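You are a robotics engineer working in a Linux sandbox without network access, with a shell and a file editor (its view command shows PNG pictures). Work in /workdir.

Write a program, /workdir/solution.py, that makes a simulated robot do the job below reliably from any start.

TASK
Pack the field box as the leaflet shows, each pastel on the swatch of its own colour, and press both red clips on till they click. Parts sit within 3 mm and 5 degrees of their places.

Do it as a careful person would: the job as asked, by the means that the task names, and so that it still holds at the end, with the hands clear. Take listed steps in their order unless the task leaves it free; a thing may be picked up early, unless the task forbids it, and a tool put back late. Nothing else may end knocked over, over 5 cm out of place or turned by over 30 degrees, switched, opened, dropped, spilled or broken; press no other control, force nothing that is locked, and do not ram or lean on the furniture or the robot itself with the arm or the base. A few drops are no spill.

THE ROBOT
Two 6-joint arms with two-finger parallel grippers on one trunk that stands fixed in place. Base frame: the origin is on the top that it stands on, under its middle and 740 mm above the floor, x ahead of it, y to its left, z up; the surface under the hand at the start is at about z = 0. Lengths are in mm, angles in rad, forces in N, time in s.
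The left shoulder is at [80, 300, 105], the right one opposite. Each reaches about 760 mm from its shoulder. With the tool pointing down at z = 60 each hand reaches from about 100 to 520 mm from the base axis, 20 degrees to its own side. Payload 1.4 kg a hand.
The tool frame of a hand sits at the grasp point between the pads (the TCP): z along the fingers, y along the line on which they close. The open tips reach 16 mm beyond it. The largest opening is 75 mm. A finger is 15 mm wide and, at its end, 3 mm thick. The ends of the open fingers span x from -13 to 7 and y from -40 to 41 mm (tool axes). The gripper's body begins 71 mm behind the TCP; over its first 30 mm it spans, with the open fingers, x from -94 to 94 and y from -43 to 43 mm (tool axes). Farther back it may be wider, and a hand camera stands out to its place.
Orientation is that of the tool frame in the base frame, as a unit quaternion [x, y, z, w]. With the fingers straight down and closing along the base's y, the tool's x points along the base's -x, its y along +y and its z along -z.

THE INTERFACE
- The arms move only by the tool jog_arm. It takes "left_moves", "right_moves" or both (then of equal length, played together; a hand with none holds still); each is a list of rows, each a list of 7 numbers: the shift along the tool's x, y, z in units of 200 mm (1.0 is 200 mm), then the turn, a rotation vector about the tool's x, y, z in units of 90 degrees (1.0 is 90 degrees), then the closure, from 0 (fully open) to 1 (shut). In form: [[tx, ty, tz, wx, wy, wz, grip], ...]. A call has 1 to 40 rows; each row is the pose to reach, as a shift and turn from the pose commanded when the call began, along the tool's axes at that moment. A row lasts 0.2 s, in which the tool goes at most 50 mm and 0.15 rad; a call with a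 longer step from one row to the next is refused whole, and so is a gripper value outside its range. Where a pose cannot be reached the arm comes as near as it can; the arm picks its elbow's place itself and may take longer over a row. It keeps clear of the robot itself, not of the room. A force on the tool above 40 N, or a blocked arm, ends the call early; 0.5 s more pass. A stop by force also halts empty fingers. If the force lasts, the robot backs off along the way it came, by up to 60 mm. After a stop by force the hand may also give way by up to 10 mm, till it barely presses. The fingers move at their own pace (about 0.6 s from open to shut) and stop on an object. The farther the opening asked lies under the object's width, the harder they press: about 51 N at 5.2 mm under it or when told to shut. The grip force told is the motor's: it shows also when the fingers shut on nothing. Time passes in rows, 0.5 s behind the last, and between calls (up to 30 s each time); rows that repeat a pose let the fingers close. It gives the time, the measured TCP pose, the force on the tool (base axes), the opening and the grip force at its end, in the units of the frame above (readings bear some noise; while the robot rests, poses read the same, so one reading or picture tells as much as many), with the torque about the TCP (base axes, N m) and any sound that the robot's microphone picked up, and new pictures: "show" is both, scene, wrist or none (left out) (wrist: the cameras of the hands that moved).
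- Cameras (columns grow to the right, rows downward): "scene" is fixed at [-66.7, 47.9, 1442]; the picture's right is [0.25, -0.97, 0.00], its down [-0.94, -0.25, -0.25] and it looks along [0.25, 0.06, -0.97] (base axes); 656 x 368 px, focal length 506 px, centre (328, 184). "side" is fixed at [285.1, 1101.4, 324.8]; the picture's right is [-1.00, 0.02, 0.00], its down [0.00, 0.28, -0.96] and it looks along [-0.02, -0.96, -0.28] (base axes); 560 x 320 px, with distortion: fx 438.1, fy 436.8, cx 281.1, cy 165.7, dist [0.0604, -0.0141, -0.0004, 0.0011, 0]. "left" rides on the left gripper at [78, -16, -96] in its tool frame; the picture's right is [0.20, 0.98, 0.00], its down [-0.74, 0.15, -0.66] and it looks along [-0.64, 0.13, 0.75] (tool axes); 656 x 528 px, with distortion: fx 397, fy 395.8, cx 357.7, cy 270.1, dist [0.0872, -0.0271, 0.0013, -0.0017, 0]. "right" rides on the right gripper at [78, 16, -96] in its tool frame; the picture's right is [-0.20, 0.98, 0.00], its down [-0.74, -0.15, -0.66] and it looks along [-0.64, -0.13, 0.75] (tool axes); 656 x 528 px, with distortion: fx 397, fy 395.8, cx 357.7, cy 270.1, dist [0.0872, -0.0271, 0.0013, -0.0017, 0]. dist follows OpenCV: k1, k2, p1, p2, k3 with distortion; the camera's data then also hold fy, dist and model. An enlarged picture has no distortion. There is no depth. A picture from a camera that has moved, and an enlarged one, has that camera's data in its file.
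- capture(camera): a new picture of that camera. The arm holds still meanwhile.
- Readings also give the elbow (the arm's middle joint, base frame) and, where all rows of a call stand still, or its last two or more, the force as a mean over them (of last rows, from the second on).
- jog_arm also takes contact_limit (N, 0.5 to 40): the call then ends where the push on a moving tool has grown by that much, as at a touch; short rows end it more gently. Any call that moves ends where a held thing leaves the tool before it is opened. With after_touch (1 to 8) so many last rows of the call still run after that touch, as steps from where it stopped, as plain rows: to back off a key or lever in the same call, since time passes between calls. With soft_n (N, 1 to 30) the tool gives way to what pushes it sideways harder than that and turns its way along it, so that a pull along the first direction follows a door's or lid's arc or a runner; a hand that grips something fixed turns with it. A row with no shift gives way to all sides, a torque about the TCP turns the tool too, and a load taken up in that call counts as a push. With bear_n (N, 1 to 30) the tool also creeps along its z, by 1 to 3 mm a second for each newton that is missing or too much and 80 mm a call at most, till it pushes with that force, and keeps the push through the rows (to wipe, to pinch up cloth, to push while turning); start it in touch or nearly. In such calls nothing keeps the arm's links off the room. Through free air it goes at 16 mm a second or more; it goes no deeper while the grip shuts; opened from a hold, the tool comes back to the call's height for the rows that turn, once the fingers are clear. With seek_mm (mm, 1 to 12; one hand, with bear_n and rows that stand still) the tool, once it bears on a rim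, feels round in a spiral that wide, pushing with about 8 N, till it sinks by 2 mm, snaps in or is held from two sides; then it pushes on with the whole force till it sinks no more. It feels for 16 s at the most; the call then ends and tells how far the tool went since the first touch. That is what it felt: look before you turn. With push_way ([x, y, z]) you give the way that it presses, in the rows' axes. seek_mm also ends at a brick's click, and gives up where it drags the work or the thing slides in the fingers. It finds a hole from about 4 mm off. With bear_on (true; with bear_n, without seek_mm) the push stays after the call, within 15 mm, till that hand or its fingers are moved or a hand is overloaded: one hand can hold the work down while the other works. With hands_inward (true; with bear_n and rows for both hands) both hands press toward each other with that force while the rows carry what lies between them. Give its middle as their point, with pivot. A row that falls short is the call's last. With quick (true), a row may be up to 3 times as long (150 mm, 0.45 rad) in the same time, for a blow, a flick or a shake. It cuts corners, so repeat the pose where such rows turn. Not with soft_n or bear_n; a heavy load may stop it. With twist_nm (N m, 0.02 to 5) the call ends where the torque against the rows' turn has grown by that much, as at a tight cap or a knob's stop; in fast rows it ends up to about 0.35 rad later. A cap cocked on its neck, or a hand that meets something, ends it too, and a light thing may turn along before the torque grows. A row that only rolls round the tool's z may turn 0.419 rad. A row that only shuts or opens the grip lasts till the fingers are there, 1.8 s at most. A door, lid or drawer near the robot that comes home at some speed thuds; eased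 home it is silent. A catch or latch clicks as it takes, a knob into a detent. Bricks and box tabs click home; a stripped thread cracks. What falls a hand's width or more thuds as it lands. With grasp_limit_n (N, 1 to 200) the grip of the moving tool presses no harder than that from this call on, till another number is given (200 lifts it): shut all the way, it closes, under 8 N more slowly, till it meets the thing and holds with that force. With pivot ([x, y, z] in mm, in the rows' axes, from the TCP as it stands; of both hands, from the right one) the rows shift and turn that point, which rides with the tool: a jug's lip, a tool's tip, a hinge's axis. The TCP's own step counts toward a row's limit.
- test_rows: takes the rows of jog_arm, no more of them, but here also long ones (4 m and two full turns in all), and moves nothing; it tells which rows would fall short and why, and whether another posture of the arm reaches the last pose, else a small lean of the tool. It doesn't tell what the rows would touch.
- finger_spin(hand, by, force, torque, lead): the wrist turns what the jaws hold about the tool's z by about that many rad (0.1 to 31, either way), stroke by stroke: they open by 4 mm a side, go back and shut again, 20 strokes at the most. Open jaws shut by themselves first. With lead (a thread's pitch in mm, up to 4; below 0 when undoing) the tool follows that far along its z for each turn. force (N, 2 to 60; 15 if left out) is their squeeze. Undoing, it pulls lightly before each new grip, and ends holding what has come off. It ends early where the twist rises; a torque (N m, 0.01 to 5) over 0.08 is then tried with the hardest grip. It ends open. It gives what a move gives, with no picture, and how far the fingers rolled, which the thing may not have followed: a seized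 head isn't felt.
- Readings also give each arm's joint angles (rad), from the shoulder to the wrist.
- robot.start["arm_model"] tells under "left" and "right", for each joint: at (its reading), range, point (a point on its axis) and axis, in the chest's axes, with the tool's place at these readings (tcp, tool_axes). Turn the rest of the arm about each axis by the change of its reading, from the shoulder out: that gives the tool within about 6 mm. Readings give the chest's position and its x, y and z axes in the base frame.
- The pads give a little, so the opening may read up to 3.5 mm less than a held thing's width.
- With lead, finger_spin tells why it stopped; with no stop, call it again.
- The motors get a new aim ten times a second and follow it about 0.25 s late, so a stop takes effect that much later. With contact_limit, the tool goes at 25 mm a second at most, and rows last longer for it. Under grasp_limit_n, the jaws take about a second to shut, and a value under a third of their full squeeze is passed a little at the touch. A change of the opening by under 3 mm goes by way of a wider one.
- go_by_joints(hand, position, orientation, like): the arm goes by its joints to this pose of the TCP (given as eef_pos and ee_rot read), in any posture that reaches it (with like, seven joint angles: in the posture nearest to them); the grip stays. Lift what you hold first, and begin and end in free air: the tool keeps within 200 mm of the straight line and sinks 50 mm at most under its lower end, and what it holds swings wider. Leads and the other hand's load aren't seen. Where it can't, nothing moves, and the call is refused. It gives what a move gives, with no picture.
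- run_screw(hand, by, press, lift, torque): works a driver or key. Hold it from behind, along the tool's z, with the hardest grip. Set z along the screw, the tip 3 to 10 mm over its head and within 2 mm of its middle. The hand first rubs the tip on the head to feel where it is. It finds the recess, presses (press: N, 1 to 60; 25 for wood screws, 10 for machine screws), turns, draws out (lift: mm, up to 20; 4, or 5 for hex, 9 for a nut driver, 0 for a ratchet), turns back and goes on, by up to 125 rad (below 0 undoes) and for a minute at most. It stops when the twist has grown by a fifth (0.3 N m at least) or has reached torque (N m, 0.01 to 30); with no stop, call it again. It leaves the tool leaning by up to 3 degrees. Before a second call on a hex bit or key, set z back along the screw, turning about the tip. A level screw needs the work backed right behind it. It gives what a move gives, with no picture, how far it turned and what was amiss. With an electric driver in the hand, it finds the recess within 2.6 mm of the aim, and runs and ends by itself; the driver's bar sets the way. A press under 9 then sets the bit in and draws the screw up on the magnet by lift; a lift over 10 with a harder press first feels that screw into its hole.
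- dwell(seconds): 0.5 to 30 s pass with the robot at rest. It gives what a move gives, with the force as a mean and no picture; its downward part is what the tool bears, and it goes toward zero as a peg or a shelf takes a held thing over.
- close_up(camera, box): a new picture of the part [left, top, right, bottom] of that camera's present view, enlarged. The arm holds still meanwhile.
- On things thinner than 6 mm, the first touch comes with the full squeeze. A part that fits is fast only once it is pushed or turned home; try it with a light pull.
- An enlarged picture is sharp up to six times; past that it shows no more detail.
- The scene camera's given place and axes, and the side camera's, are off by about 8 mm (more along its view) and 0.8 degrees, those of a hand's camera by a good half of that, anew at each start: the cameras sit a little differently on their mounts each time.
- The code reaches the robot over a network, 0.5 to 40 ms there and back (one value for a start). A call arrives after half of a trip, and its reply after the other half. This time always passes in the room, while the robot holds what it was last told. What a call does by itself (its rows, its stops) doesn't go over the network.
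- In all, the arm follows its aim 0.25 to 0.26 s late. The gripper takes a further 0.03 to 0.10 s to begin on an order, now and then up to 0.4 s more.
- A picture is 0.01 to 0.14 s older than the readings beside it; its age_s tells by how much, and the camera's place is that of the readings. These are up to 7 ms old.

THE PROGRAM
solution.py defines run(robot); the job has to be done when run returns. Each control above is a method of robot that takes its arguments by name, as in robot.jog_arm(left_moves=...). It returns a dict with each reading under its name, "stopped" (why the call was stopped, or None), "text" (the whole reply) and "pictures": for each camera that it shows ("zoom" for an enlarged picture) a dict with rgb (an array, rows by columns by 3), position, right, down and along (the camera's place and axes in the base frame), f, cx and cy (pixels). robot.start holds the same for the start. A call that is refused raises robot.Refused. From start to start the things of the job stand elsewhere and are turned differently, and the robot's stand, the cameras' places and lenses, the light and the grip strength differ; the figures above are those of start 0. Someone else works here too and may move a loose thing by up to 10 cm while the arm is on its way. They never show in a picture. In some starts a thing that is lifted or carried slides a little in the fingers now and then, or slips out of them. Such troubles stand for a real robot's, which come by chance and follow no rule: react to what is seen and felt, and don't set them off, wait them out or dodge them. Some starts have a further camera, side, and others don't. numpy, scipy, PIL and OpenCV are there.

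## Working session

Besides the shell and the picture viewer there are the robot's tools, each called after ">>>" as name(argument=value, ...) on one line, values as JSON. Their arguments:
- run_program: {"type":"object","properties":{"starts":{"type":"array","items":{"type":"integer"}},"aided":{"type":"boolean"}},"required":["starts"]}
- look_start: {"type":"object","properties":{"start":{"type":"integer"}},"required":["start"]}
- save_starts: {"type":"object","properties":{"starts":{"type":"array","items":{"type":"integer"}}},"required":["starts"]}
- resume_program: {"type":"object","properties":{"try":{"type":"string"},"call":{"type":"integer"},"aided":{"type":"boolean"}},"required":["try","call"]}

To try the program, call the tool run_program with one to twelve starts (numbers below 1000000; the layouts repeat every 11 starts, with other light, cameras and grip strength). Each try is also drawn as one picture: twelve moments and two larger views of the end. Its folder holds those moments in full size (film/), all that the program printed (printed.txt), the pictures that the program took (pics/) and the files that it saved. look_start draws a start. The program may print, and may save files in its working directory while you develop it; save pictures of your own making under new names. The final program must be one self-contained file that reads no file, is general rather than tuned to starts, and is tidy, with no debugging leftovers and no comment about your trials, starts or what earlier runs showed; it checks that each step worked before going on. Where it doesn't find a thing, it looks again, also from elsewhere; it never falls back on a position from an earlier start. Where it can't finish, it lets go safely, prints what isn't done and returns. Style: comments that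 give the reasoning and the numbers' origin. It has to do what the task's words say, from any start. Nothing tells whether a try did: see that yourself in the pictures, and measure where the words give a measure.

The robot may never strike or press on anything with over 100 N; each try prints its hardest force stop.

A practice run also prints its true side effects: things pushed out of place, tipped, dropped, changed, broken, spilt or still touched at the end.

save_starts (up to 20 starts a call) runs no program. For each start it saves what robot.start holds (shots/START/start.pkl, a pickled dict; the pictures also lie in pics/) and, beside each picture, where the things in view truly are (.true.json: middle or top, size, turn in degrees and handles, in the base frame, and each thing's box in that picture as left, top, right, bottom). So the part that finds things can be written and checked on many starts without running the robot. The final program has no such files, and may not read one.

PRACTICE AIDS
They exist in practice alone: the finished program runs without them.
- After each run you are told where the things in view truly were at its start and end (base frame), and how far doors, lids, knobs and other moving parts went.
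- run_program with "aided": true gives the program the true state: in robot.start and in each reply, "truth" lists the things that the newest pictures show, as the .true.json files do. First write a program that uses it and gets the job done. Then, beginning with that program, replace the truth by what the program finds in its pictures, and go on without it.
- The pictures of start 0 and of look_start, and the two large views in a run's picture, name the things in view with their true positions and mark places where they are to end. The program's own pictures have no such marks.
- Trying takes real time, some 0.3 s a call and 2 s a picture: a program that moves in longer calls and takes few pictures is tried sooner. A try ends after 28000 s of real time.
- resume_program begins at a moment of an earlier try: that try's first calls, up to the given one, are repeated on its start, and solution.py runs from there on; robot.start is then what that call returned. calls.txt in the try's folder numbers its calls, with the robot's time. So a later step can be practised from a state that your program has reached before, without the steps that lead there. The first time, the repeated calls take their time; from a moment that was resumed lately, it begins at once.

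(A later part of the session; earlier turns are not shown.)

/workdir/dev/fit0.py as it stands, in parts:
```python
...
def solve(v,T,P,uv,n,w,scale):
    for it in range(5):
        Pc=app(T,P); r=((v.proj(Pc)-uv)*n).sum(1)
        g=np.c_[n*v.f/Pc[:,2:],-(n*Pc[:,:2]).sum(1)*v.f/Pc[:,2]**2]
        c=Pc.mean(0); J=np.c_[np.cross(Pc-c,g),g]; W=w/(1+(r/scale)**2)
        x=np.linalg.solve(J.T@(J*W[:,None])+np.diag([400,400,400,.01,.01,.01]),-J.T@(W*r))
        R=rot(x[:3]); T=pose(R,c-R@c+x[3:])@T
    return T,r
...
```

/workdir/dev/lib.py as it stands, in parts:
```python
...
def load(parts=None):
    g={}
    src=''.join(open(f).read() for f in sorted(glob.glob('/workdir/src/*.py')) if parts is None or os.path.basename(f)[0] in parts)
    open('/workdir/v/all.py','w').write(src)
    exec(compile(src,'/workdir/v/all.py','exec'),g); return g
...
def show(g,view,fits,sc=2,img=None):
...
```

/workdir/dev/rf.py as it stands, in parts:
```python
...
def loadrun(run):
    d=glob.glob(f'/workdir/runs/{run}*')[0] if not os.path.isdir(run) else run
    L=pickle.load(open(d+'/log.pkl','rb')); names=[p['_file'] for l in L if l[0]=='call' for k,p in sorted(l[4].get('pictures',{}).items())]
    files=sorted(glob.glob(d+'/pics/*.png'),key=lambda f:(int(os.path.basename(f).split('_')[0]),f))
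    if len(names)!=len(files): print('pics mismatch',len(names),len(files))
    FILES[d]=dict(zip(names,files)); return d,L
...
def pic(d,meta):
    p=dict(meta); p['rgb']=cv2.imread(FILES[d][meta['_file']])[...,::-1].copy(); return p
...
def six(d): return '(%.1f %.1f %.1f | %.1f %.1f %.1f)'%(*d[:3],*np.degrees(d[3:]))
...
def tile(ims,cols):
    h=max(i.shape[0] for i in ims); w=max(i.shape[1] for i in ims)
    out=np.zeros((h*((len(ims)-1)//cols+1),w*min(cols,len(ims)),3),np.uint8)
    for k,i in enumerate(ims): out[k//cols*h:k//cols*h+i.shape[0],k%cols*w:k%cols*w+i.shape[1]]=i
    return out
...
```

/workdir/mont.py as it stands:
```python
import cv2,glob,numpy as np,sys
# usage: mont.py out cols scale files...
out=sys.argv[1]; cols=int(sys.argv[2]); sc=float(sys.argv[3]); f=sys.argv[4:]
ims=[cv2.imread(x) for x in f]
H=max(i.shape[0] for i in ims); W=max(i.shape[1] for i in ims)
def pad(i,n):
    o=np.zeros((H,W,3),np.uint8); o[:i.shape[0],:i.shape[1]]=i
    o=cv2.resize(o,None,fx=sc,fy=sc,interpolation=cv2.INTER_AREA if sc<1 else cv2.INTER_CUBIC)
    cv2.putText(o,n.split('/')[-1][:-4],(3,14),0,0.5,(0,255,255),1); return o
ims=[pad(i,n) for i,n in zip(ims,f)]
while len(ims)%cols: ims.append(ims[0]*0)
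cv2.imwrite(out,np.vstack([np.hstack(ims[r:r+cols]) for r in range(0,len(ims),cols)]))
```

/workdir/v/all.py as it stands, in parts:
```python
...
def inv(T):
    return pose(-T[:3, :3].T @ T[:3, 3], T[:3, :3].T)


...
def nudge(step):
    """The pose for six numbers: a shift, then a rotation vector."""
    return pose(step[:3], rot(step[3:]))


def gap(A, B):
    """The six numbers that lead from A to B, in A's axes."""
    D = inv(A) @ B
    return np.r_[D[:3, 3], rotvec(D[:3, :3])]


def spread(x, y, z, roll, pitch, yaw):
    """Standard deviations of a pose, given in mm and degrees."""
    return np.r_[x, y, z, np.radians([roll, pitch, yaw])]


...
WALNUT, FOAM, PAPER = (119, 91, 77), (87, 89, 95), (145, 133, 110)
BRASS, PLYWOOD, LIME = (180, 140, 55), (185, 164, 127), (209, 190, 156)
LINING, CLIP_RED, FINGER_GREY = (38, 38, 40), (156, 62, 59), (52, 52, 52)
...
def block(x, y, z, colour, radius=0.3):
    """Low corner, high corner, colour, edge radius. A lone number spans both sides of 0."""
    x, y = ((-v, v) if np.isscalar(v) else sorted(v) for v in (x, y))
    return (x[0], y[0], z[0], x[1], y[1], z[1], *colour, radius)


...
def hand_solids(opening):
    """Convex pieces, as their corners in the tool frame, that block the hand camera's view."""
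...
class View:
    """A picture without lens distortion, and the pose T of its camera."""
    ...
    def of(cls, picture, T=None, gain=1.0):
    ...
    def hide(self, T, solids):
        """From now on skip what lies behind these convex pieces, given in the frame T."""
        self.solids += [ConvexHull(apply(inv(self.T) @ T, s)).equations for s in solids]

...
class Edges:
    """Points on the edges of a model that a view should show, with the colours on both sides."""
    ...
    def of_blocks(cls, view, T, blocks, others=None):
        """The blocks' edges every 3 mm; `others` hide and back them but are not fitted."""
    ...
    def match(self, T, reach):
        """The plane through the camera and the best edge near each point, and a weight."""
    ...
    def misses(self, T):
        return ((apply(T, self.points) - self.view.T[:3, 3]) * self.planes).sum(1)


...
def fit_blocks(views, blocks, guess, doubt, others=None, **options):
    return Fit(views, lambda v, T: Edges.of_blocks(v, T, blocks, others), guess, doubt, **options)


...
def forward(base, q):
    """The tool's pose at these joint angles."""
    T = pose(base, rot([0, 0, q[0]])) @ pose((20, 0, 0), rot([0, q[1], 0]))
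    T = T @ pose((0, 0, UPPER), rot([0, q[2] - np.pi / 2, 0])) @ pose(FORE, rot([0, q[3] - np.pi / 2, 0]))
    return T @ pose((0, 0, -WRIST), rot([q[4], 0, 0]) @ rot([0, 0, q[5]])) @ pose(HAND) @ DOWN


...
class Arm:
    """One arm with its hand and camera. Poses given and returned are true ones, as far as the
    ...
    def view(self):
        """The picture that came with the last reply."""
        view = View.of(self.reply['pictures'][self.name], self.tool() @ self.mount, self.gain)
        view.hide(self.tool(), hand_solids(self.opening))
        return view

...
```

```bash
cd /workdir && cat src/h_work.py dev/hook.py dev/x1.py dev/rf.py build.sh env.sh; ls runs; ls runs/013_start0/pics | tail -60
```

```text
# ---------------------------------------------------------------- handling the parts

def stray(part, T, seat):
    """How far a part at T is from a seat: its corners' greatest sideways and upward miss."""
    points = corners(part.blocks)[0, ::2]
    miss = apply(inv(seat) @ T, points) - points
    return np.linalg.norm(miss[:, :2], axis=1).max(), miss[:, 2].max()


class Job(Survey):

    def set_cruise(self):
        """Keep 20 mm over the highest thing on the table; cloths are up to 50 mm high."""
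        top = max([apply(T, corners(blocks))[..., 2].max() for T, blocks in self.things()] + [50])
        for arm in self.arms:
            arm.cruise = top + 20

    def sight(self, arm, part, doubt, least=0.5):
        """Find a loose part in the hand's picture."""
        view = arm.view()
        for T, blocks in self.things(part):
            if np.linalg.norm(T[:3, 3] - part.T[:3, 3]) < 250:
                view.hide(T, corners(blocks))
        fit = fit_blocks([view], part.blocks, part.T, doubt)
        if fit.support < least:
            raise Setback(f'the {part.name} is not where it was')
        part.T = fit.T

    def pick(self, part):
        arm, grasp = self.choose(part, self.arms)
        for other in self.arms:
            if other is not arm and other.aim[0] * other.side < 0.8:
                other.rest()
        arm.open_to(grasp.opening)
        arm.travel(arm.lifted(arm.near(part.T @ grasp.reach)), look=True)
        self.sight(arm, part, spread(5, 5, 4, 2, 2, 2))
        grasp = self.choose(part, [arm])[1]
        arm.open_to(grasp.opening)
        rise = pose((0, 0, part.hold[5] - part.tip + 7))
        arm.travel(arm.near(rise @ part.T @ grasp.reach), settle=True, look=True)
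        self.sight(arm, part, spread(1.5, 1.5, 2, 1, 1, 1), 0.3)
        T = part.T @ grasp.reach
        arm.go([arm.near(rise @ T)] + arm.line(T, 10, arm.near(rise @ T)), settle=True)
        arm.grip(part.force)
        if not -4 < arm.opening - grasp.width < 2:
            raise Setback(f'the fingers missed the {part.name}')
        arm.part, arm.held, arm.width, part.T = part, grasp.held, grasp.width, None
        return arm

    def see_load(self, arm, view, doubt):
        fit = fit_blocks([view], arm.part.blocks, arm.tool() @ arm.held, doubt)
        if fit.support < 0.4:
            raise Setback(f'the {arm.part.name} is not in the fingers as it should be')
        arm.held = inv(arm.tool()) @ fit.T
        view.hide(fit.T, corners(arm.part.blocks))

    def see_box(self, view, doubt):
        fit = fit_blocks([view], BOX, self.box, doubt, self.contents())
        if fit.support < 0.45:
            raise Setback('the box is not where it was')
        self.box = fit.T

    def let_go(self, arm):
        arm.open_to(arm.width + 8)
        arm.grip()
        arm.part = None

    def set_down(self, arm):
        part = arm.part
        T = self.free_spot(arm, part, arm.held, arm.width, self.arms)
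        arm.travel(arm.lifted(arm.near(T @ inv(arm.held))), look=True)
        self.see_load(arm, arm.view(), spread(2, 0.5, 2, 1, 2, 1))
        arm.go(arm.line(pose((0, 0, -3)) @ T @ inv(arm.held), 12), settle=True)
        part.T = arm.tool() @ arm.held
        self.let_go(arm)
        part.T = pose(part.T[:3, 3]) @ turn(z=heading(part.T))
        arm.travel(arm.lifted(arm.aim))

    def insert(self, arm, seat):
        part = arm.part

        def tool_at(height):
            return self.box @ pose((0, 0, height)) @ seat @ inv(arm.held)
        gate = part.entry + 4
        arm.travel(arm.lifted(arm.near(tool_at(gate))), look=True)
        view = arm.view()
        self.see_load(arm, view, spread(2, 0.5, 2, 1, 2, 1))
        self.see_box(view, spread(4, 4, 4, 1.5, 1.5, 1.5))
        for _ in range(5):
            arm.go(arm.line(tool_at(gate), 15), settle=True, look=True)
            view = arm.view()
            self.see_load(arm, view, spread(1, 0.5, 1, 1, 1, 1))
            self.see_box(view, spread(2, 2, 2, 1, 1, 1))
            if stray(part, arm.tool() @ arm.held, self.box @ seat)[0] < 0.8:
                break
        heights = np.r_[np.arange(gate, gate - 9, -1.5), np.arange(gate - 9, 0, -4), -1]
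        path = [arm.near(tool_at(h)) + arm.FRICTION * 1.2 * (-1) ** k for k, h in enumerate(heights)]
        arm.go(path + [arm.near(tool_at(-1.5))], look=True)
        if part.kind == 'clip':
            for depth in range(3, 30, 3):
                if 'click' in arm.reply['text'] or arm.drive([arm.near(tool_at(-depth))] * 2, look=True):
                    break
        self.let_go(arm)
        arm.go(arm.line(pose((0, 0, 25)) @ arm.tool(arm.aim)), look=True)
        view = arm.view()
        others = moved(np.vstack([BOX, self.contents()]), inv(seat))
        part.packed = True
        self.see_box(view, spread(2, 2, 2, 1, 1, 1))
        fit = fit_blocks([view], part.blocks, self.box @ seat, spread(1, 1, 3, 2, 2, 1), others)
        print(part.name, 'seated', np.round(stray(part, fit.T, self.box @ seat), 1), round(fit.support, 2))

    def pack(self, part):
        for _ in range(3):
            self.set_cruise()
            arm = self.pick(part)
            cost, seat = self.seating(arm, part, arm.held, arm.width)
            if cost < 25:
                return self.insert(arm, seat)
            self.set_down(arm)

    def clear_hands(self):
        for arm in self.arms:
            if arm.part and arm.opening < arm.width - 4.5:
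                arm.part = None
            if not arm.part and arm.closure == 1:
                arm.open_to(arm.opening + 8)
                arm.grip()
            arm.back_off()
            if arm.part:
                self.set_down(arm)

    def work(self):
        for arm in self.arms:
            arm.sync()
        self.calibrate()
        self.survey()
        setbacks = 0
        for part in self.parts[:LIMIT]:
            if part.name in ('cover 1', 'clip 1'):
                self.survey()
            while not part.packed:
                try:
                    if part.T is None:
                        raise Setback(f'the {part.name} is not in sight')
                    self.pack(part)
                except Setback as setback:
                    print(setback)
                    setbacks += 1
                    if setbacks > 4:
                        return
                    self.clear_hands()
                    self.survey()
        for arm in self.arms:
            arm.rest()


def run(robot):
    Job(robot).work()


# ================= DEV HOOK
import pickle as _pk, time as _tm, traceback as _tb, sys as _sys
np.set_printoptions(precision=2,suppress=True,linewidth=200)
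_LOG=[]; _N=[0]; _T0=_tm.time(); _TXT=open('trace.txt','w')
def _p(*a): print(f'[{_N[0]}]',*a,file=_TXT,flush=True)
def _who(n=2):
    f=_sys._getframe(n); o=[]
    while f and len(o)<3:
        if f.f_code.co_name[0] not in '_<' and f.f_code.co_name not in('go','drive','travel','fit_blocks'): o.append(f.f_code.co_name)
        f=f.f_back
    return '<'.join(o[:2])
def _six(d): return '(%.1f %.1f %.1f | %.1f %.1f %.1f)'%(*d[:3],*np.degrees(d[3:]))
class _Rec:
    def __init__(s,robot):
        s._r=robot; s.start=robot.start; s.Refused=robot.Refused; s._note('start',{},robot.start)
    def _note(s,name,kw,r):
        for k,p in r.get('pictures',{}).items(): p['_file']=f'{_N[0]:03d}_{k}'
        _LOG.append(('call',_N[0],name,kw,{k:({c:{a:b for a,b in p.items() if a!='rgb'} for c,p in v.items()} if k=='pictures' else v) for k,v in r.items()}))
    def __getattr__(s,name):
        f=getattr(s._r,name)
        def call(**kw):
            _N[0]+=1; r=f(**kw); s._note(name,kw,r); return r
        return call
_of=View.of.__func__
def _vof(cls,picture,T=None,gain=1.0):
    v=_of(cls,picture,T,gain); v._meta={a:b for a,b in picture.items() if a!='rgb'}; return v
View.of=classmethod(_vof)
_fb=fit_blocks
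def fit_blocks(views,blocks,guess,doubt,others=None,**o):
    t=_tm.process_time(); f=_fb(views,blocks,guess,doubt,others,**o); v=views[0]
    if hasattr(v,'_meta'):
        _LOG.append(('fit',_N[0],_who(),dict(meta=v._meta,T=v.T,gain=v.gain,solids=list(v.solids),blocks=blocks,guess=guess,doubt=doubt,others=others,o=o,out=f.T,support=f.support)))
        sd=np.sqrt(np.diag(np.linalg.inv(f.sure+np.diag(doubt**-2.)))) 
        _p('  fit',_who(),'sup %.2f n%d'%(f.support,f.count),'d',_six(gap(guess,f.T)),'sd',_six(sd),'t%.1f'%(_tm.process_time()-t))
    return f
_dr=Arm.drive
def _drive(s,path,look=False,**o):
    r=_dr(s,path,look,**o); T=s.tool(); G=s.tool(path[-1]); R=s.reply
    snd=[l for l in R['text'].split('\n') if 'sound' in l.lower() or 'click' in l.lower() or 'thud' in l.lower()]
    _p(s.name[0],_who(),'n%d'%len(path),'at',T[:3,3].round(),'err',_six(np.r_[T[:3,3]-G[:3,3],rotvec(T[:3,:3]@G[:3,:3].T)]),'F',np.round(R[s.name+'_contact_force']),'w%.1f'%s.opening,'t%.0f'%R['time_s'],r or '',*snd)
    return r
Arm.drive=_drive
_si=Setback.__init__
def _sinit(s,*a): _si(s,*a); _p('SETBACK',*a)
Setback.__init__=_sinit
_so=Survey.solve_offsets
def _solve(s,sights,guess):
    _so(s,sights,guess); _p('offsets',*[np.degrees(a.offsets).round(1) for a in s.arms],'box',s.box[:3,3].round(1),np.degrees(rotvec(s.box[:3,:3])).round(1))
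    if len(sights)>=8:
        for arm,q,seen in sights: _p('    res',arm.name[0],q.round(2),_six(gap(s.box,arm.tool(q)@arm.mount@seen)))
Survey.solve_offsets=_solve
_sv=Survey.survey
def _survey(s,*a,**k):
    _sv(s,*a,**k); _LOG.append(('survey',_N[0],dict(fix=s.fix,box=s.box,parts=[(p.name,p.T,p.packed) for p in s.parts]))); P=s.plan; img=P.raw[...,::-1].copy(); img[P.distances[1]==0]//=2; img[P.distances[0]==0]//=np.array([1,2,2],np.uint8)
    for T,b in s.things():
        cv2.polylines(img,[cv2.convexHull(P.project(apply(T,corners(b))).reshape(-1,2).astype(np.int32))],True,(0,255,255),1)
    cv2.imwrite('plan_%03d.jpg'%_N[0],np.rot90(img).copy())
    _p('survey box',s.box[:3,3].round(1),round(heading(s.box),1),'missing',[p.name for p in s.parts if p.T is None and not p.packed])
Survey.survey=_survey
_ch=Scene.choose
def _choose(s,part,arms):
    a,g=_ch(s,part,arms); _p('CHOOSE',part.name,a.name,'at',part.T[:3,3].round(),'side',g.side,'pitch',g.pitch,'cost %.1f'%g.cost,'open %.0f'%g.opening,'room %.1f'%s.room(apply(part.T@g.reach,hand_points(g.opening)),part)); return a,g
Scene.choose=_choose
_run=run
def run(robot):
    try: _run(_Rec(robot))
    except BaseException: _p(_tb.format_exc()); print(_tb.format_exc()[-600:])
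    finally:
        _pk.dump(_LOG,open('log.pkl','wb')); print('calls',_N[0],'real %.0f cpu %.0f'%(_tm.time()-_T0,_tm.process_time()))
def _work(s):
    for a in s.arms: a.sync()
    s.calibrate(); s.survey(); s.set_cruise()
    a=s.arms[0]; a.open_to(75)
    clip=min((p for p in s.parts if p.kind=='clip'),key=lambda p:p.T[1,3]); cov=min((p for p in s.parts if p.kind=='cover'),key=lambda p:abs(p.T[0,3]-355))
    def shot(place,yaw,lean,targets,size=150):
        T=pose(place)@turn(z=yaw)@turn(y=-lean)@DOWN; q=a.joints(T)
        if q is None: _p('unreachable',place); return
        a.travel(q,settle=True,look=True); v=a.view(); _LOG.append(('shot',_N[0],v.T,a.gain))
        for t in targets:
            u=v.project(t); w=np.array([size,size*528/656]); c=(u-w/2).clip(0,[656,528]-w)
            s.robot.close_up(camera='left',box=[int(x) for x in (*c,*(c+w))])
    C=clip.T
    if C[0,0]<0: C=C@turn(z=180)
    x,y=C[:2,3]
    shot((x-85,y+35,75),-90,35,[apply(C,(-87,0,11))],120)
    shot((x-60,y+50,75),-80,35,[apply(C,(-87,0,11)),apply(C,(0,0,28))],170)
    shot((x-20,y+90,75),-60,35,[apply(C,(87,0,11)),apply(C,(0,0,28))],150)
    shot((x,y+75,110),-90,10,[apply(C,(0,0,28))],200)
    x,y=cov.T[:2,3]
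    shot((x-70,y,75),0,35,[cov.T[:3,3]+[-42,60,5],cov.T[:3,3]+[0,0,18]],170)
    shot((x-50,y-60,85),30,30,[cov.T[:3,3]+[-42,-70,5],cov.T[:3,3]+[0,0,18]],170)
    shot((x+20,y,120),0,0,[],170)
    shot((x,y+20,120),-90,0,[],170)
    a.rest()
Job.work=_work
"""replay fits: rf.py RUN out.png call[,call..] [scale]"""
from lib import *
def loadrun(run):
    d=glob.glob(f'/workdir/runs/{run}*')[0] if not os.path.isdir(run) else run
    L=pickle.load(open(d+'/log.pkl','rb')); names=[p['_file'] for l in L if l[0]=='call' for k,p in sorted(l[4].get('pictures',{}).items())]
    files=sorted(glob.glob(d+'/pics/*.png'),key=lambda f:(int(os.path.basename(f).split('_')[0]),f))
    if len(names)!=len(files): print('pics mismatch',len(names),len(files))
    FILES[d]=dict(zip(names,files)); return d,L
FILES={}
def pic(d,meta):
    p=dict(meta); p['rgb']=cv2.imread(FILES[d][meta['_file']])[...,::-1].copy(); return p
def mkview(g,d,a):
    v=g['View'].of(pic(d,a['meta']),a['T'],a['gain']); v.solids=list(a['solids']); return v
def six(d): return '(%.1f %.1f %.1f | %.1f %.1f %.1f)'%(*d[:3],*np.degrees(d[3:]))
def refit(g,d,a,**o):
    v=mkview(g,d,a); return v,g['fit_blocks']([v],a['blocks'],a['guess'],a['doubt'],a['others'],**{**a['o'],**o})
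def tile(ims,cols):
    h=max(i.shape[0] for i in ims); w=max(i.shape[1] for i in ims)
    out=np.zeros((h*((len(ims)-1)//cols+1),w*min(cols,len(ims)),3),np.uint8)
    for k,i in enumerate(ims): out[k//cols*h:k//cols*h+i.shape[0],k%cols*w:k%cols*w+i.shape[1]]=i
    return out
if __name__=='__main__':
    g=load('abcde'); d,L=loadrun(sys.argv[1]); sc=float(sys.argv[3]) if len(sys.argv)>3 else 1; ims=[]
    for n in map(int,sys.argv[2].split(',')):
        img=None
        for l in L:
            if l[0]=='fit' and l[1]==n:
                v,f=refit(g,d,l[3]); print(n,l[2],'%.2f was %.2f'%(f.support,l[3]['support']),six(g['gap'](l[3]['guess'],f.T)))
                img=show(g,v,[f],sc,img)
        if img is None: img=cv2.resize(cv2.imread([f for k,f in FILES[d].items() if k.startswith(f'{n:03d}_')][0]),None,fx=sc,fy=sc)
        img=img[:int(430*sc)].copy(); cv2.putText(img,str(n),(5,20),0,.7,(255,255,255),2); ims.append(img)
    cv2.imwrite('/workdir/v/r.png',tile(ims,max(1,int(2000/ims[0].shape[1]))))
def scene_views(g,d,L,n,fix=np.eye(4)):
    """views of the last scene capture at or before call n"""
    C=[l for l in L if l[0]=='call' and l[1]<=n]; k=max(i for i,l in enumerate(C) if l[2]=='capture'); V=[]
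    for l in C[k:]:
        if l[2] not in('capture','close_up'): break
        p=pic(d,list(l[4]['pictures'].values())[0]); V.append(g['View'].of(p,V[0].T if V else fix@g['camera_pose'](p)))
    return V
#!/bin/bash
# build.sh [python line]  -> dev build ; build.sh final -> clean build
cd /workdir
if [ "$1" = final ]; then cat src/*.py > solution.py; else (cat src/*.py dev/hook.py; echo "$1") > solution.py; fi
python3 -m py_compile solution.py && wc -l solution.py
export MALLOC_TRIM_THRESHOLD_=1000000000 MALLOC_MMAP_THRESHOLD_=1000000000 OPENBLAS_NUM_THREADS=1
002_start0
003_start0
004_start0
005_start0
006_start0
007_start0
008_start0
009_start11
009_start12
009_start13
009_start14
009_start15
009_start16
009_start17
009_start18
009_start19
009_start20
009_start21
010_start0
011_start0
012_start0
013_start0
028_right.json
028_right.png
029_right.json
029_right.png
031_right.json
031_right.png
033_right.json
033_right.png
038_scene.json
038_scene.png
039_zoom.json
039_zoom.png
040_zoom.json
040_zoom.png
043_scene.json
043_scene.png
044_zoom.json
044_zoom.png
045_zoom.json
045_zoom.png
046_zoom.json
046_zoom.png
047_zoom.json
047_zoom.png
051_left.json
051_left.png
053_zoom.json
053_zoom.png
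055_left.json
055_left.png
056_zoom.json
056_zoom.png
057_zoom.json
057_zoom.png
058_left.json
058_left.png
060_zoom.json
060_zoom.png
061_zoom.json
061_zoom.png
063_left.json
063_left.png
064_zoom.json
064_zoom.png
067_left.json
067_left.png
068_zoom.json
068_zoom.png
069_zoom.json
069_zoom.png
070_left.json
070_left.png
071_zoom.json
071_zoom.png
072_zoom.json
072_zoom.png
073_left.json
073_left.png
076_left.json
076_left.png
```

```bash
cd /workdir && cat dev/lib.py; cat runs/013_start0/trace.txt | tail -25; ls runs/013_start0 runs/013_start0/pics | head -30; cat runs/013_start0/pics/053_zoom.json
```

```text
import glob,pickle,json,time,sys,os
def load(parts=None):
    g={}
    src=''.join(open(f).read() for f in sorted(glob.glob('/workdir/src/*.py')) if parts is None or os.path.basename(f)[0] in parts)
    open('/workdir/v/all.py','w').write(src)
    exec(compile(src,'/workdir/v/all.py','exec'),g); return g
import numpy as np, cv2
np.set_printoptions(precision=2,suppress=True,linewidth=170)
def show(g,view,fits,sc=2,img=None):
    if img is None: img=cv2.resize(view.image.clip(0,255).astype(np.uint8)[...,::-1],None,fx=sc,fy=sc,interpolation=cv2.INTER_CUBIC)
    for f in fits:
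        for e in getattr(f,'sets',[]):
            if e.view is not view: continue
            uv=(view.project(g['apply'](f.T,e.points))+.5)*sc-.5
            ok=e.weight*(abs(e.misses(f.T))<0.5+0.7/e.scale)
            for u,o in zip(uv,ok): cv2.circle(img,(int(round(u[0])),int(round(u[1]))),1 if sc>1.5 else 0,(0,255,0) if o>.5 else (0,255,255) if o>0 else (255,0,255),-1)
    return img
[24]     res r [ 1.36  0.55  1.06  1.2  -0.25  0.43] (-1.6 2.9 1.8 | 0.1 -0.2 -0.2)
[24]     res r [ 1.06 -0.13  2.    0.92  0.2   1.  ] (-4.6 -4.6 -1.2 | 0.2 0.0 -0.2)
[24]     res r [0.94 0.83 0.7  1.25 0.21 1.01] (-0.5 -1.9 1.2 | 0.0 0.1 0.0)
[26] r rest<calibrate n28 at [ 230. -540.  168.] err (0.0 0.3 -2.6 | 0.1 0.1 0.2) F [ 1.  0. -0.] w75.0 t104 
[26] offsets [ 0.9  0.1  0.   1.3 -2.8 -4.1] [-1.5  0.7  0.4  3.2  1.8 -2.2] box [291.7 199.7   8.4] [ -0.2   0.2 -90.1]
[26]     res l [-0.64 -0.4   2.05  1.16  0.23  0.55] (0.2 0.1 0.2 | -0.0 0.1 0.0)
[26]     res l [-0.22 -0.62  2.3   1.1  -0.19 -0.98] (0.8 0.9 -0.5 | 0.1 -0.2 0.1)
[26]     res l [ 0.3  -0.19  1.89  1.44 -0.21 -0.58] (-0.3 -0.7 -0.8 | -0.2 -0.1 0.1)
[26]     res l [-0.59  0.34  1.32  1.48 -0.    0.46] (-0.4 -0.4 0.1 | -0.1 0.0 -0.0)
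[26]     res l [-1.16 -0.06  1.78  1.44  0.21  0.58] (0.5 -0.1 0.8 | 0.1 -0.1 -0.1)
[26]     res r [ 1.09  0.21  1.51  1.08  0.02 -0.46] (-0.3 0.4 -0.7 | 0.1 0.1 -0.1)
[26]     res r [ 1.36  0.55  1.06  1.2  -0.25  0.43] (-0.3 2.0 1.8 | 0.2 0.1 -0.0)
[26]     res r [ 1.06 -0.13  2.    0.92  0.2   1.  ] (-1.4 -1.3 -1.4 | -0.1 0.0 -0.1)
[26]     res r [0.94 0.83 0.7  1.25 0.21 1.01] (1.1 -0.8 -0.2 | -0.2 0.1 0.1)
[30] l rest<survey n19 at [-143.  528.  169.] err (-0.7 0.3 -1.1 | -0.1 -0.3 0.1) F [-1.  1.  1.] w75.0 t113 
[35] survey box [291.6 199.4   8.7] -90.1 missing []
[38] l shot<run n49 at [ 206. -139.   74.] err (-0.4 0.6 -0.9 | 0.2 -0.1 0.0) F [-0.  1.  1.] w75.0 t138 
[41] l shot<run n17 at [ 231. -125.   74.] err (-0.1 -0.1 -1.0 | -0.0 0.1 -0.1) F [-0.  1. -1.] w75.0 t144 
[44] l shot<run n17 at [272. -85.  75.] err (0.2 -0.9 -0.1 | 0.0 -0.2 -0.1) F [-2.  2. -1.] w75.0 t149 
[48] l shot<run n24 at [292. -99. 113.] err (0.3 0.5 2.8 | -0.3 -0.1 0.3) F [-0.  0. -0.] w75.0 t155 
[51] l shot<run n31 at [279. 448.  74.] err (0.3 -0.8 -0.7 | 0.1 0.2 0.0) F [-0. -1.  0.] w75.0 t163 
[54] l shot<run n17 at [299. 389.  85.] err (0.4 0.4 -0.3 | 0.0 0.2 0.0) F [-0.  1.  0.] w75.0 t167 
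[57] l shot<run n22 at [369. 449. 121.] err (-0.0 0.4 0.6 | -0.0 0.1 -0.2) F [-0. -0.  0.] w75.0 t172 
[59] l shot<run n24 at [349. 469. 120.] err (0.1 0.1 0.1 | -0.0 -0.2 0.0) F [ 0. -0.  0.] w75.0 t178 
[61] l rest<run n19 at [238. 547. 169.] err (0.3 -0.3 -0.9 | 0.1 -0.0 -0.3) F [-1. -1. -1.] w75.0 t186 
runs/013_start0:
calls.txt
film
film.png
log.pkl
pics
plan_011.jpg
plan_035.jpg
printed.txt
solution.py
trace.txt

runs/013_start0/pics:
000_left.json
000_left.png
000_right.json
000_right.png
000_scene.json
000_scene.png
000_side.json
000_side.png
008_scene.json
008_scene.png
009_scene.json
009_scene.png
010_zoom.json
010_zoom.png
011_zoom.json
011_zoom.png
012_zoom.json
{"position": [180.5, -26.1, 110.8], "right": [0.9657, 0.2353, -0.1102], "down": [0.1608, -0.2081, 0.9648], "along": [0.2041, -0.9494, -0.2388], "f": 2176.5, "cx": 282.4, "cy": 823.1, "age_s": 0.055}
```

```bash
cd /workdir && . ./env.sh && cd runs/013_start0/pics && python3 ../../../mont.py ../../../v/m.png 3 1 053_zoom.png 056_zoom.png 057_zoom.png 060_zoom.png 061_zoom.png 064_zoom.png
```

```text
(no output)
```

View /workdir/v/m.png

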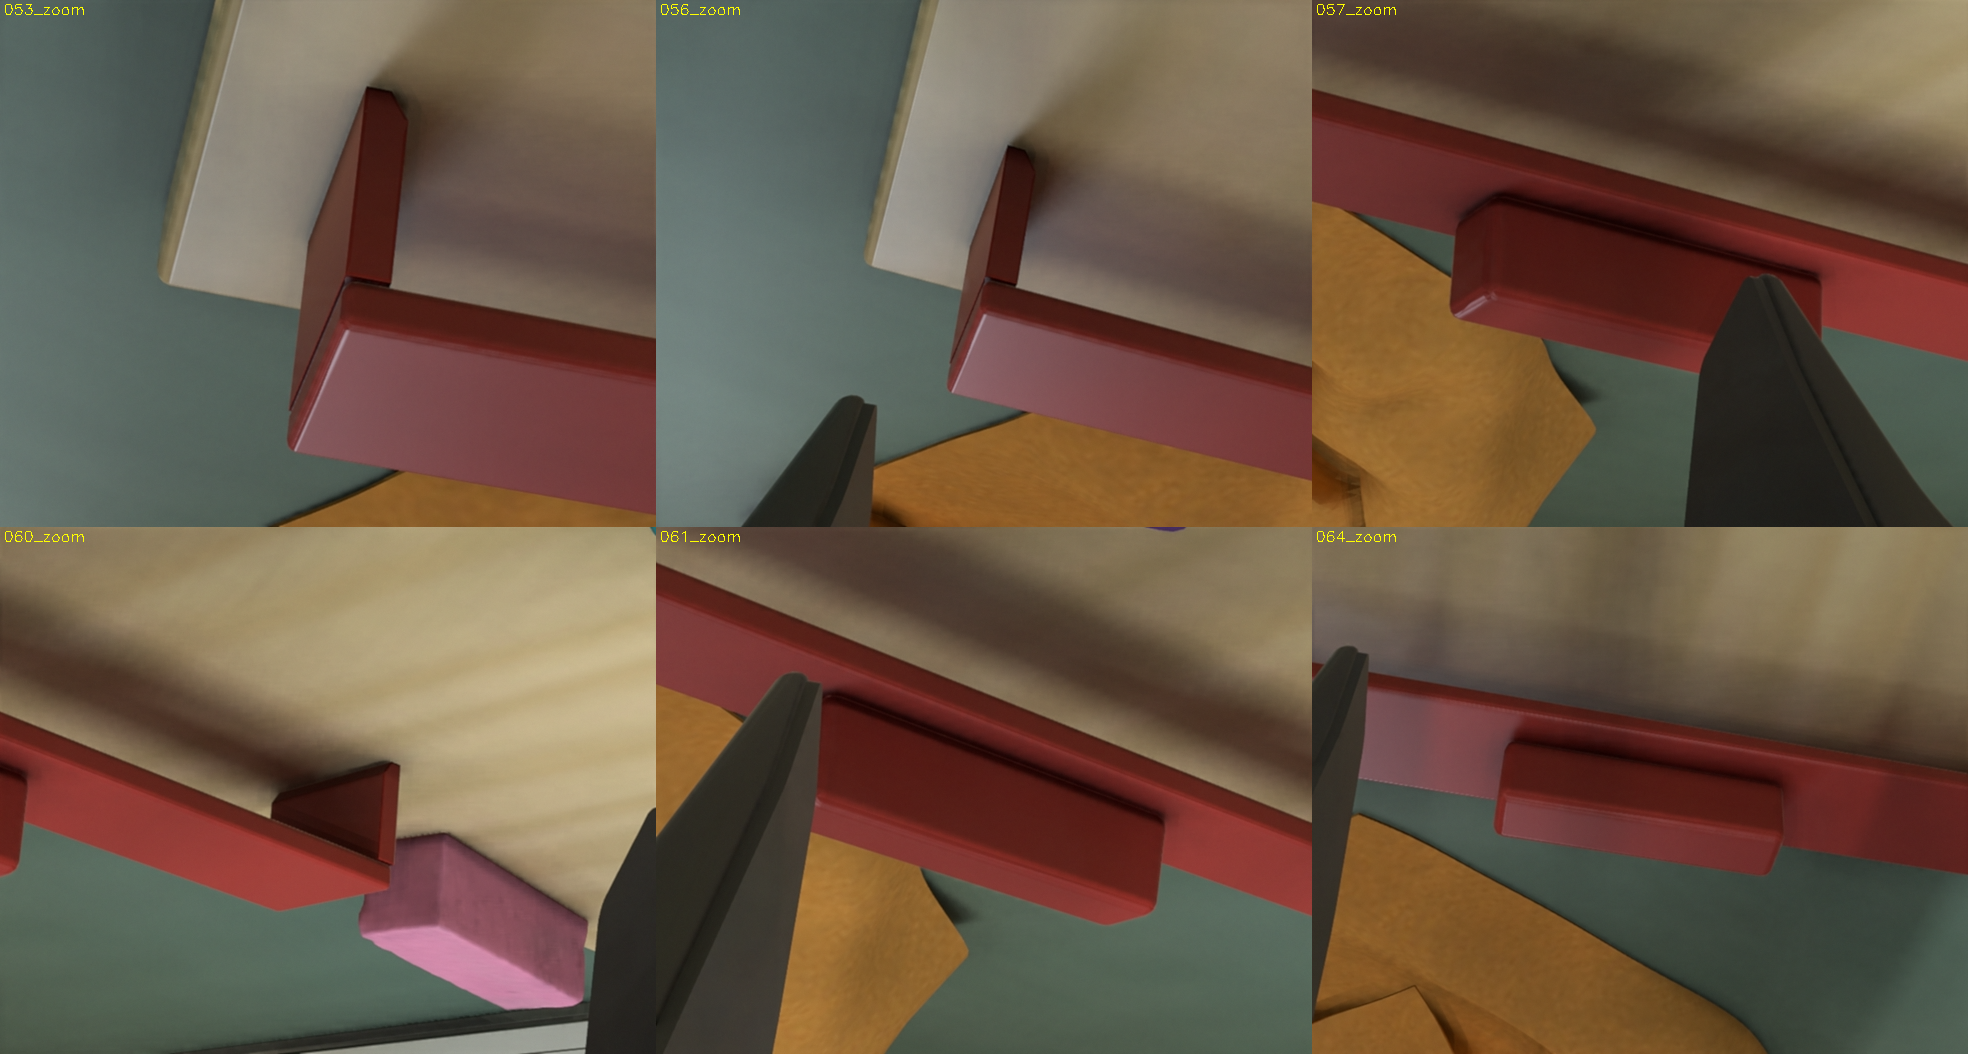

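```bash
cd /workdir && . ./env.sh && cat > dev/t26.py <<'EOF'
from rf import *
g=load('abcdef'); globals().update({k:v for k,v in g.items() if k[0]!='_'})
d,L=loadrun('013_start0')
calls={l[1]:l for l in L if l[0]=='call'}
shots=[]
for l in L:
    if l[0]=='shot':
        n=l[1]; v=View.of(pic(d,calls[n][4]['pictures']['left']),l[2],l[3]); tool=l[2]@inv(np.eye(4))
        V=[v]; p0=calls[n][4]['pictures']['left']
        m=n+1
        while m in calls and calls[m][2]=='close_up':
            V.append(View.of(pic(d,calls[m][4]['pictures']['zoom']),l[2],l[3])); m+=1
        # hand occlusion
        mount=inv(forward(np.array([60,300,105.]),np.zeros(6)))
        st=calls[0][4]; 
        class R: start=st
        a=Arm(R,'left')
        for v in V: v.hide(l[2]@inv(a.mount),hand_solids(75))
        shots.append(V)
sv=[l for l in L if l[0]=='survey'][-1][2]
which=sys.argv[1]
if which=='clip':
    T0=min((T for n,T,_ in sv['parts'] if 'clip' in n),key=lambda T:T[1,3]); S=shots[:4]
    names='L W z0 z1 leg hl hw top'.split(); p=np.array([89,12,18,22,4,24,6,36.])
    def model(p):
        L,W,z0,z1,leg,hl,hw,top=p
        return np.array([block(L,W,(z0,z1),CLIP_RED,0.8),block((-L,-L+leg),W,(0,z0),CLIP_RED,0.2),block((L-leg,L),W,(0,z0),CLIP_RED,0.2),block(hl,hw,(z1,top),CLIP_RED,1.5)])
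else:
    T0=min((T for n,T,_ in sv['parts'] if 'cover' in n),key=lambda T:abs(T[0,3]-355)); S=shots[4:]
    names='L W z0 z1 inset hl hw top'.split(); p=np.array([74,42,5,10,0,22,7,28.])
    def model(p):
        L,W,z0,z1,i,hl,hw,top=p
        return np.array([block(L-i,W-i,(0,z0),LINING,0.3),block(L,W,(z0,z1),PLYWOOD,0.5),block(hl,hw,(z1,top),WALNUT,1.5)])
Ts=[fit_blocks(V[:1],model(p),T0,spread(4,4,3,1,1,2)).T for V in S]
for T in Ts: print(six(gap(T0,T)))
Tm=T0@nudge(np.mean([gap(T0,T) for T in Ts],0))
for it,reach in enumerate([2,2,1.5,1.5,1.2,1,1,.8,.8,.6,.6,.5]):
    B=model(p); dB=[(model(p+e*.01)-B)/.01 for e in np.eye(len(p))]
    nP=len(p); N=nP+6*len(S); H=np.zeros((N,N)); b=np.zeros(N); sets=[]
    for s,(V,T) in enumerate(zip(S,Ts)):
        for v in V:
            e=Edges.of_blocks(v,T,B)
            if len(e.points)<3: continue
            e.match(T,reach); sets.append((s,e))
            # which block/edge
            P=e.points[:,None]; dl=abs(P-B[:,:3]); dh=abs(P-B[:,3:6]); dm=np.minimum(dl,dh)*(1-abs(e.along[:,None]))
            inside=((P>B[:,:3]-.1)&(P<B[:,3:6]+.1)).all(2)
            k=np.where(inside,dm.max(2),99).argmin(1); i=np.arange(len(k)); hi=(dh<dl)[i,k]
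            nrm=e.planes@T[:3,:3]; J=np.zeros((len(k),N))
            for j,D in enumerate(dB): J[:,j]=(np.where(hi,D[k,3:6],D[k,:3])*nrm).sum(1)
            J[:,nP+6*s:nP+6*s+6]=np.c_[nrm,np.cross(e.points,nrm)]
            r=e.misses(T); sg=0.15+0.5/e.scale; w=e.weight/(1+(r/(reach/2))**2)/sg**2
            H+=J.T@(J*w[:,None]); b-=J.T@(w*r)
        dd=spread(1.2,1.2,1.2,.4,.4,.4); sl=slice(nP+6*s,nP+6*s+6); H[sl,sl]+=np.diag(dd**-2.); b[sl]+=gap(T,Tm)/dd**2
    H[:nP,:nP]+=np.eye(nP)*.5
    if which!='clip': H[0,0]+=1e5
    x=np.linalg.solve(H,b); p=p+x[:nP]; Ts=[T@nudge(x[nP+6*s:nP+6*s+6]) for s,T in enumerate(Ts)]
    Tm=T0@nudge(np.mean([gap(T0,T) for T in Ts],0))
print(dict(zip(names,p.round(2))),np.sqrt(np.diag(np.linalg.inv(H)))[:nP])
for T in Ts: print(six(gap(Tm,T)))
ims=[]
for s,e in sets:
    class F: T=Ts[s]; sets=[e]
    if e.view.focal[0]>500: ims.append(show(g,e.view,[F],1.51))
cv2.imwrite('v/r.png',cv2.resize(tile(ims,3 if len(ims)>4 else 2),None,fx=.66,fy=.66,interpolation=cv2.INTER_AREA))
EOF
python3 dev/t26.py cover; cp v/r.png v/r2.png; python3 dev/t26.py clip
```

```text
(-3.2 2.8 -0.6 | -0.2 1.9 0.2)
(-5.0 3.9 -2.5 | 0.4 2.4 0.7)
(-2.8 -0.7 -2.0 | -0.2 2.0 0.2)
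(-2.0 0.6 -2.6 | -0.1 1.4 0.2)
{'L': np.float64(74.0), 'W': np.float64(41.73), 'z0': np.float64(6.01), 'z1': np.float64(9.48), 'inset': np.float64(1.14), 'hl': np.float64(21.86), 'hw': np.float64(6.9), 'top': np.float64(27.56)} [0.   0.06 0.1  0.1  0.1  0.05 0.04 0.11]
(-0.3 0.6 0.6 | 0.3 0.1 0.2)
(0.2 0.5 0.3 | 0.1 -0.1 -0.1)
(-0.0 -1.1 -0.8 | -0.1 0.2 0.0)
(0.1 0.1 -0.2 | -0.2 -0.2 -0.0)
(2.5 -4.6 1.7 | -2.1 -2.4 0.7)
(2.6 -5.1 2.0 | -2.2 -2.6 0.8)
(3.4 -3.8 1.3 | -2.0 -2.4 0.2)
(2.2 -3.2 1.0 | -2.2 -1.2 -0.5)
{'L': np.float64(87.21), 'W': np.float64(11.83), 'z0': np.float64(15.94), 'z1': np.float64(19.6), 'leg': np.float64(3.4), 'hl': np.float64(24.55), 'hw': np.float64(5.95), 'top': np.float64(33.41)} [0.24 0.06 0.15 0.15 0.09 0.09 0.06 0.16]
(-0.5 -0.7 -0.2 | -0.0 0.2 -0.3)
(-0.3 -0.3 0.4 | -0.0 0.0 -0.0)
(0.5 0.1 -0.8 | 0.0 -0.2 0.2)
(0.3 1.0 0.6 | 0.0 -0.1 0.2)
```

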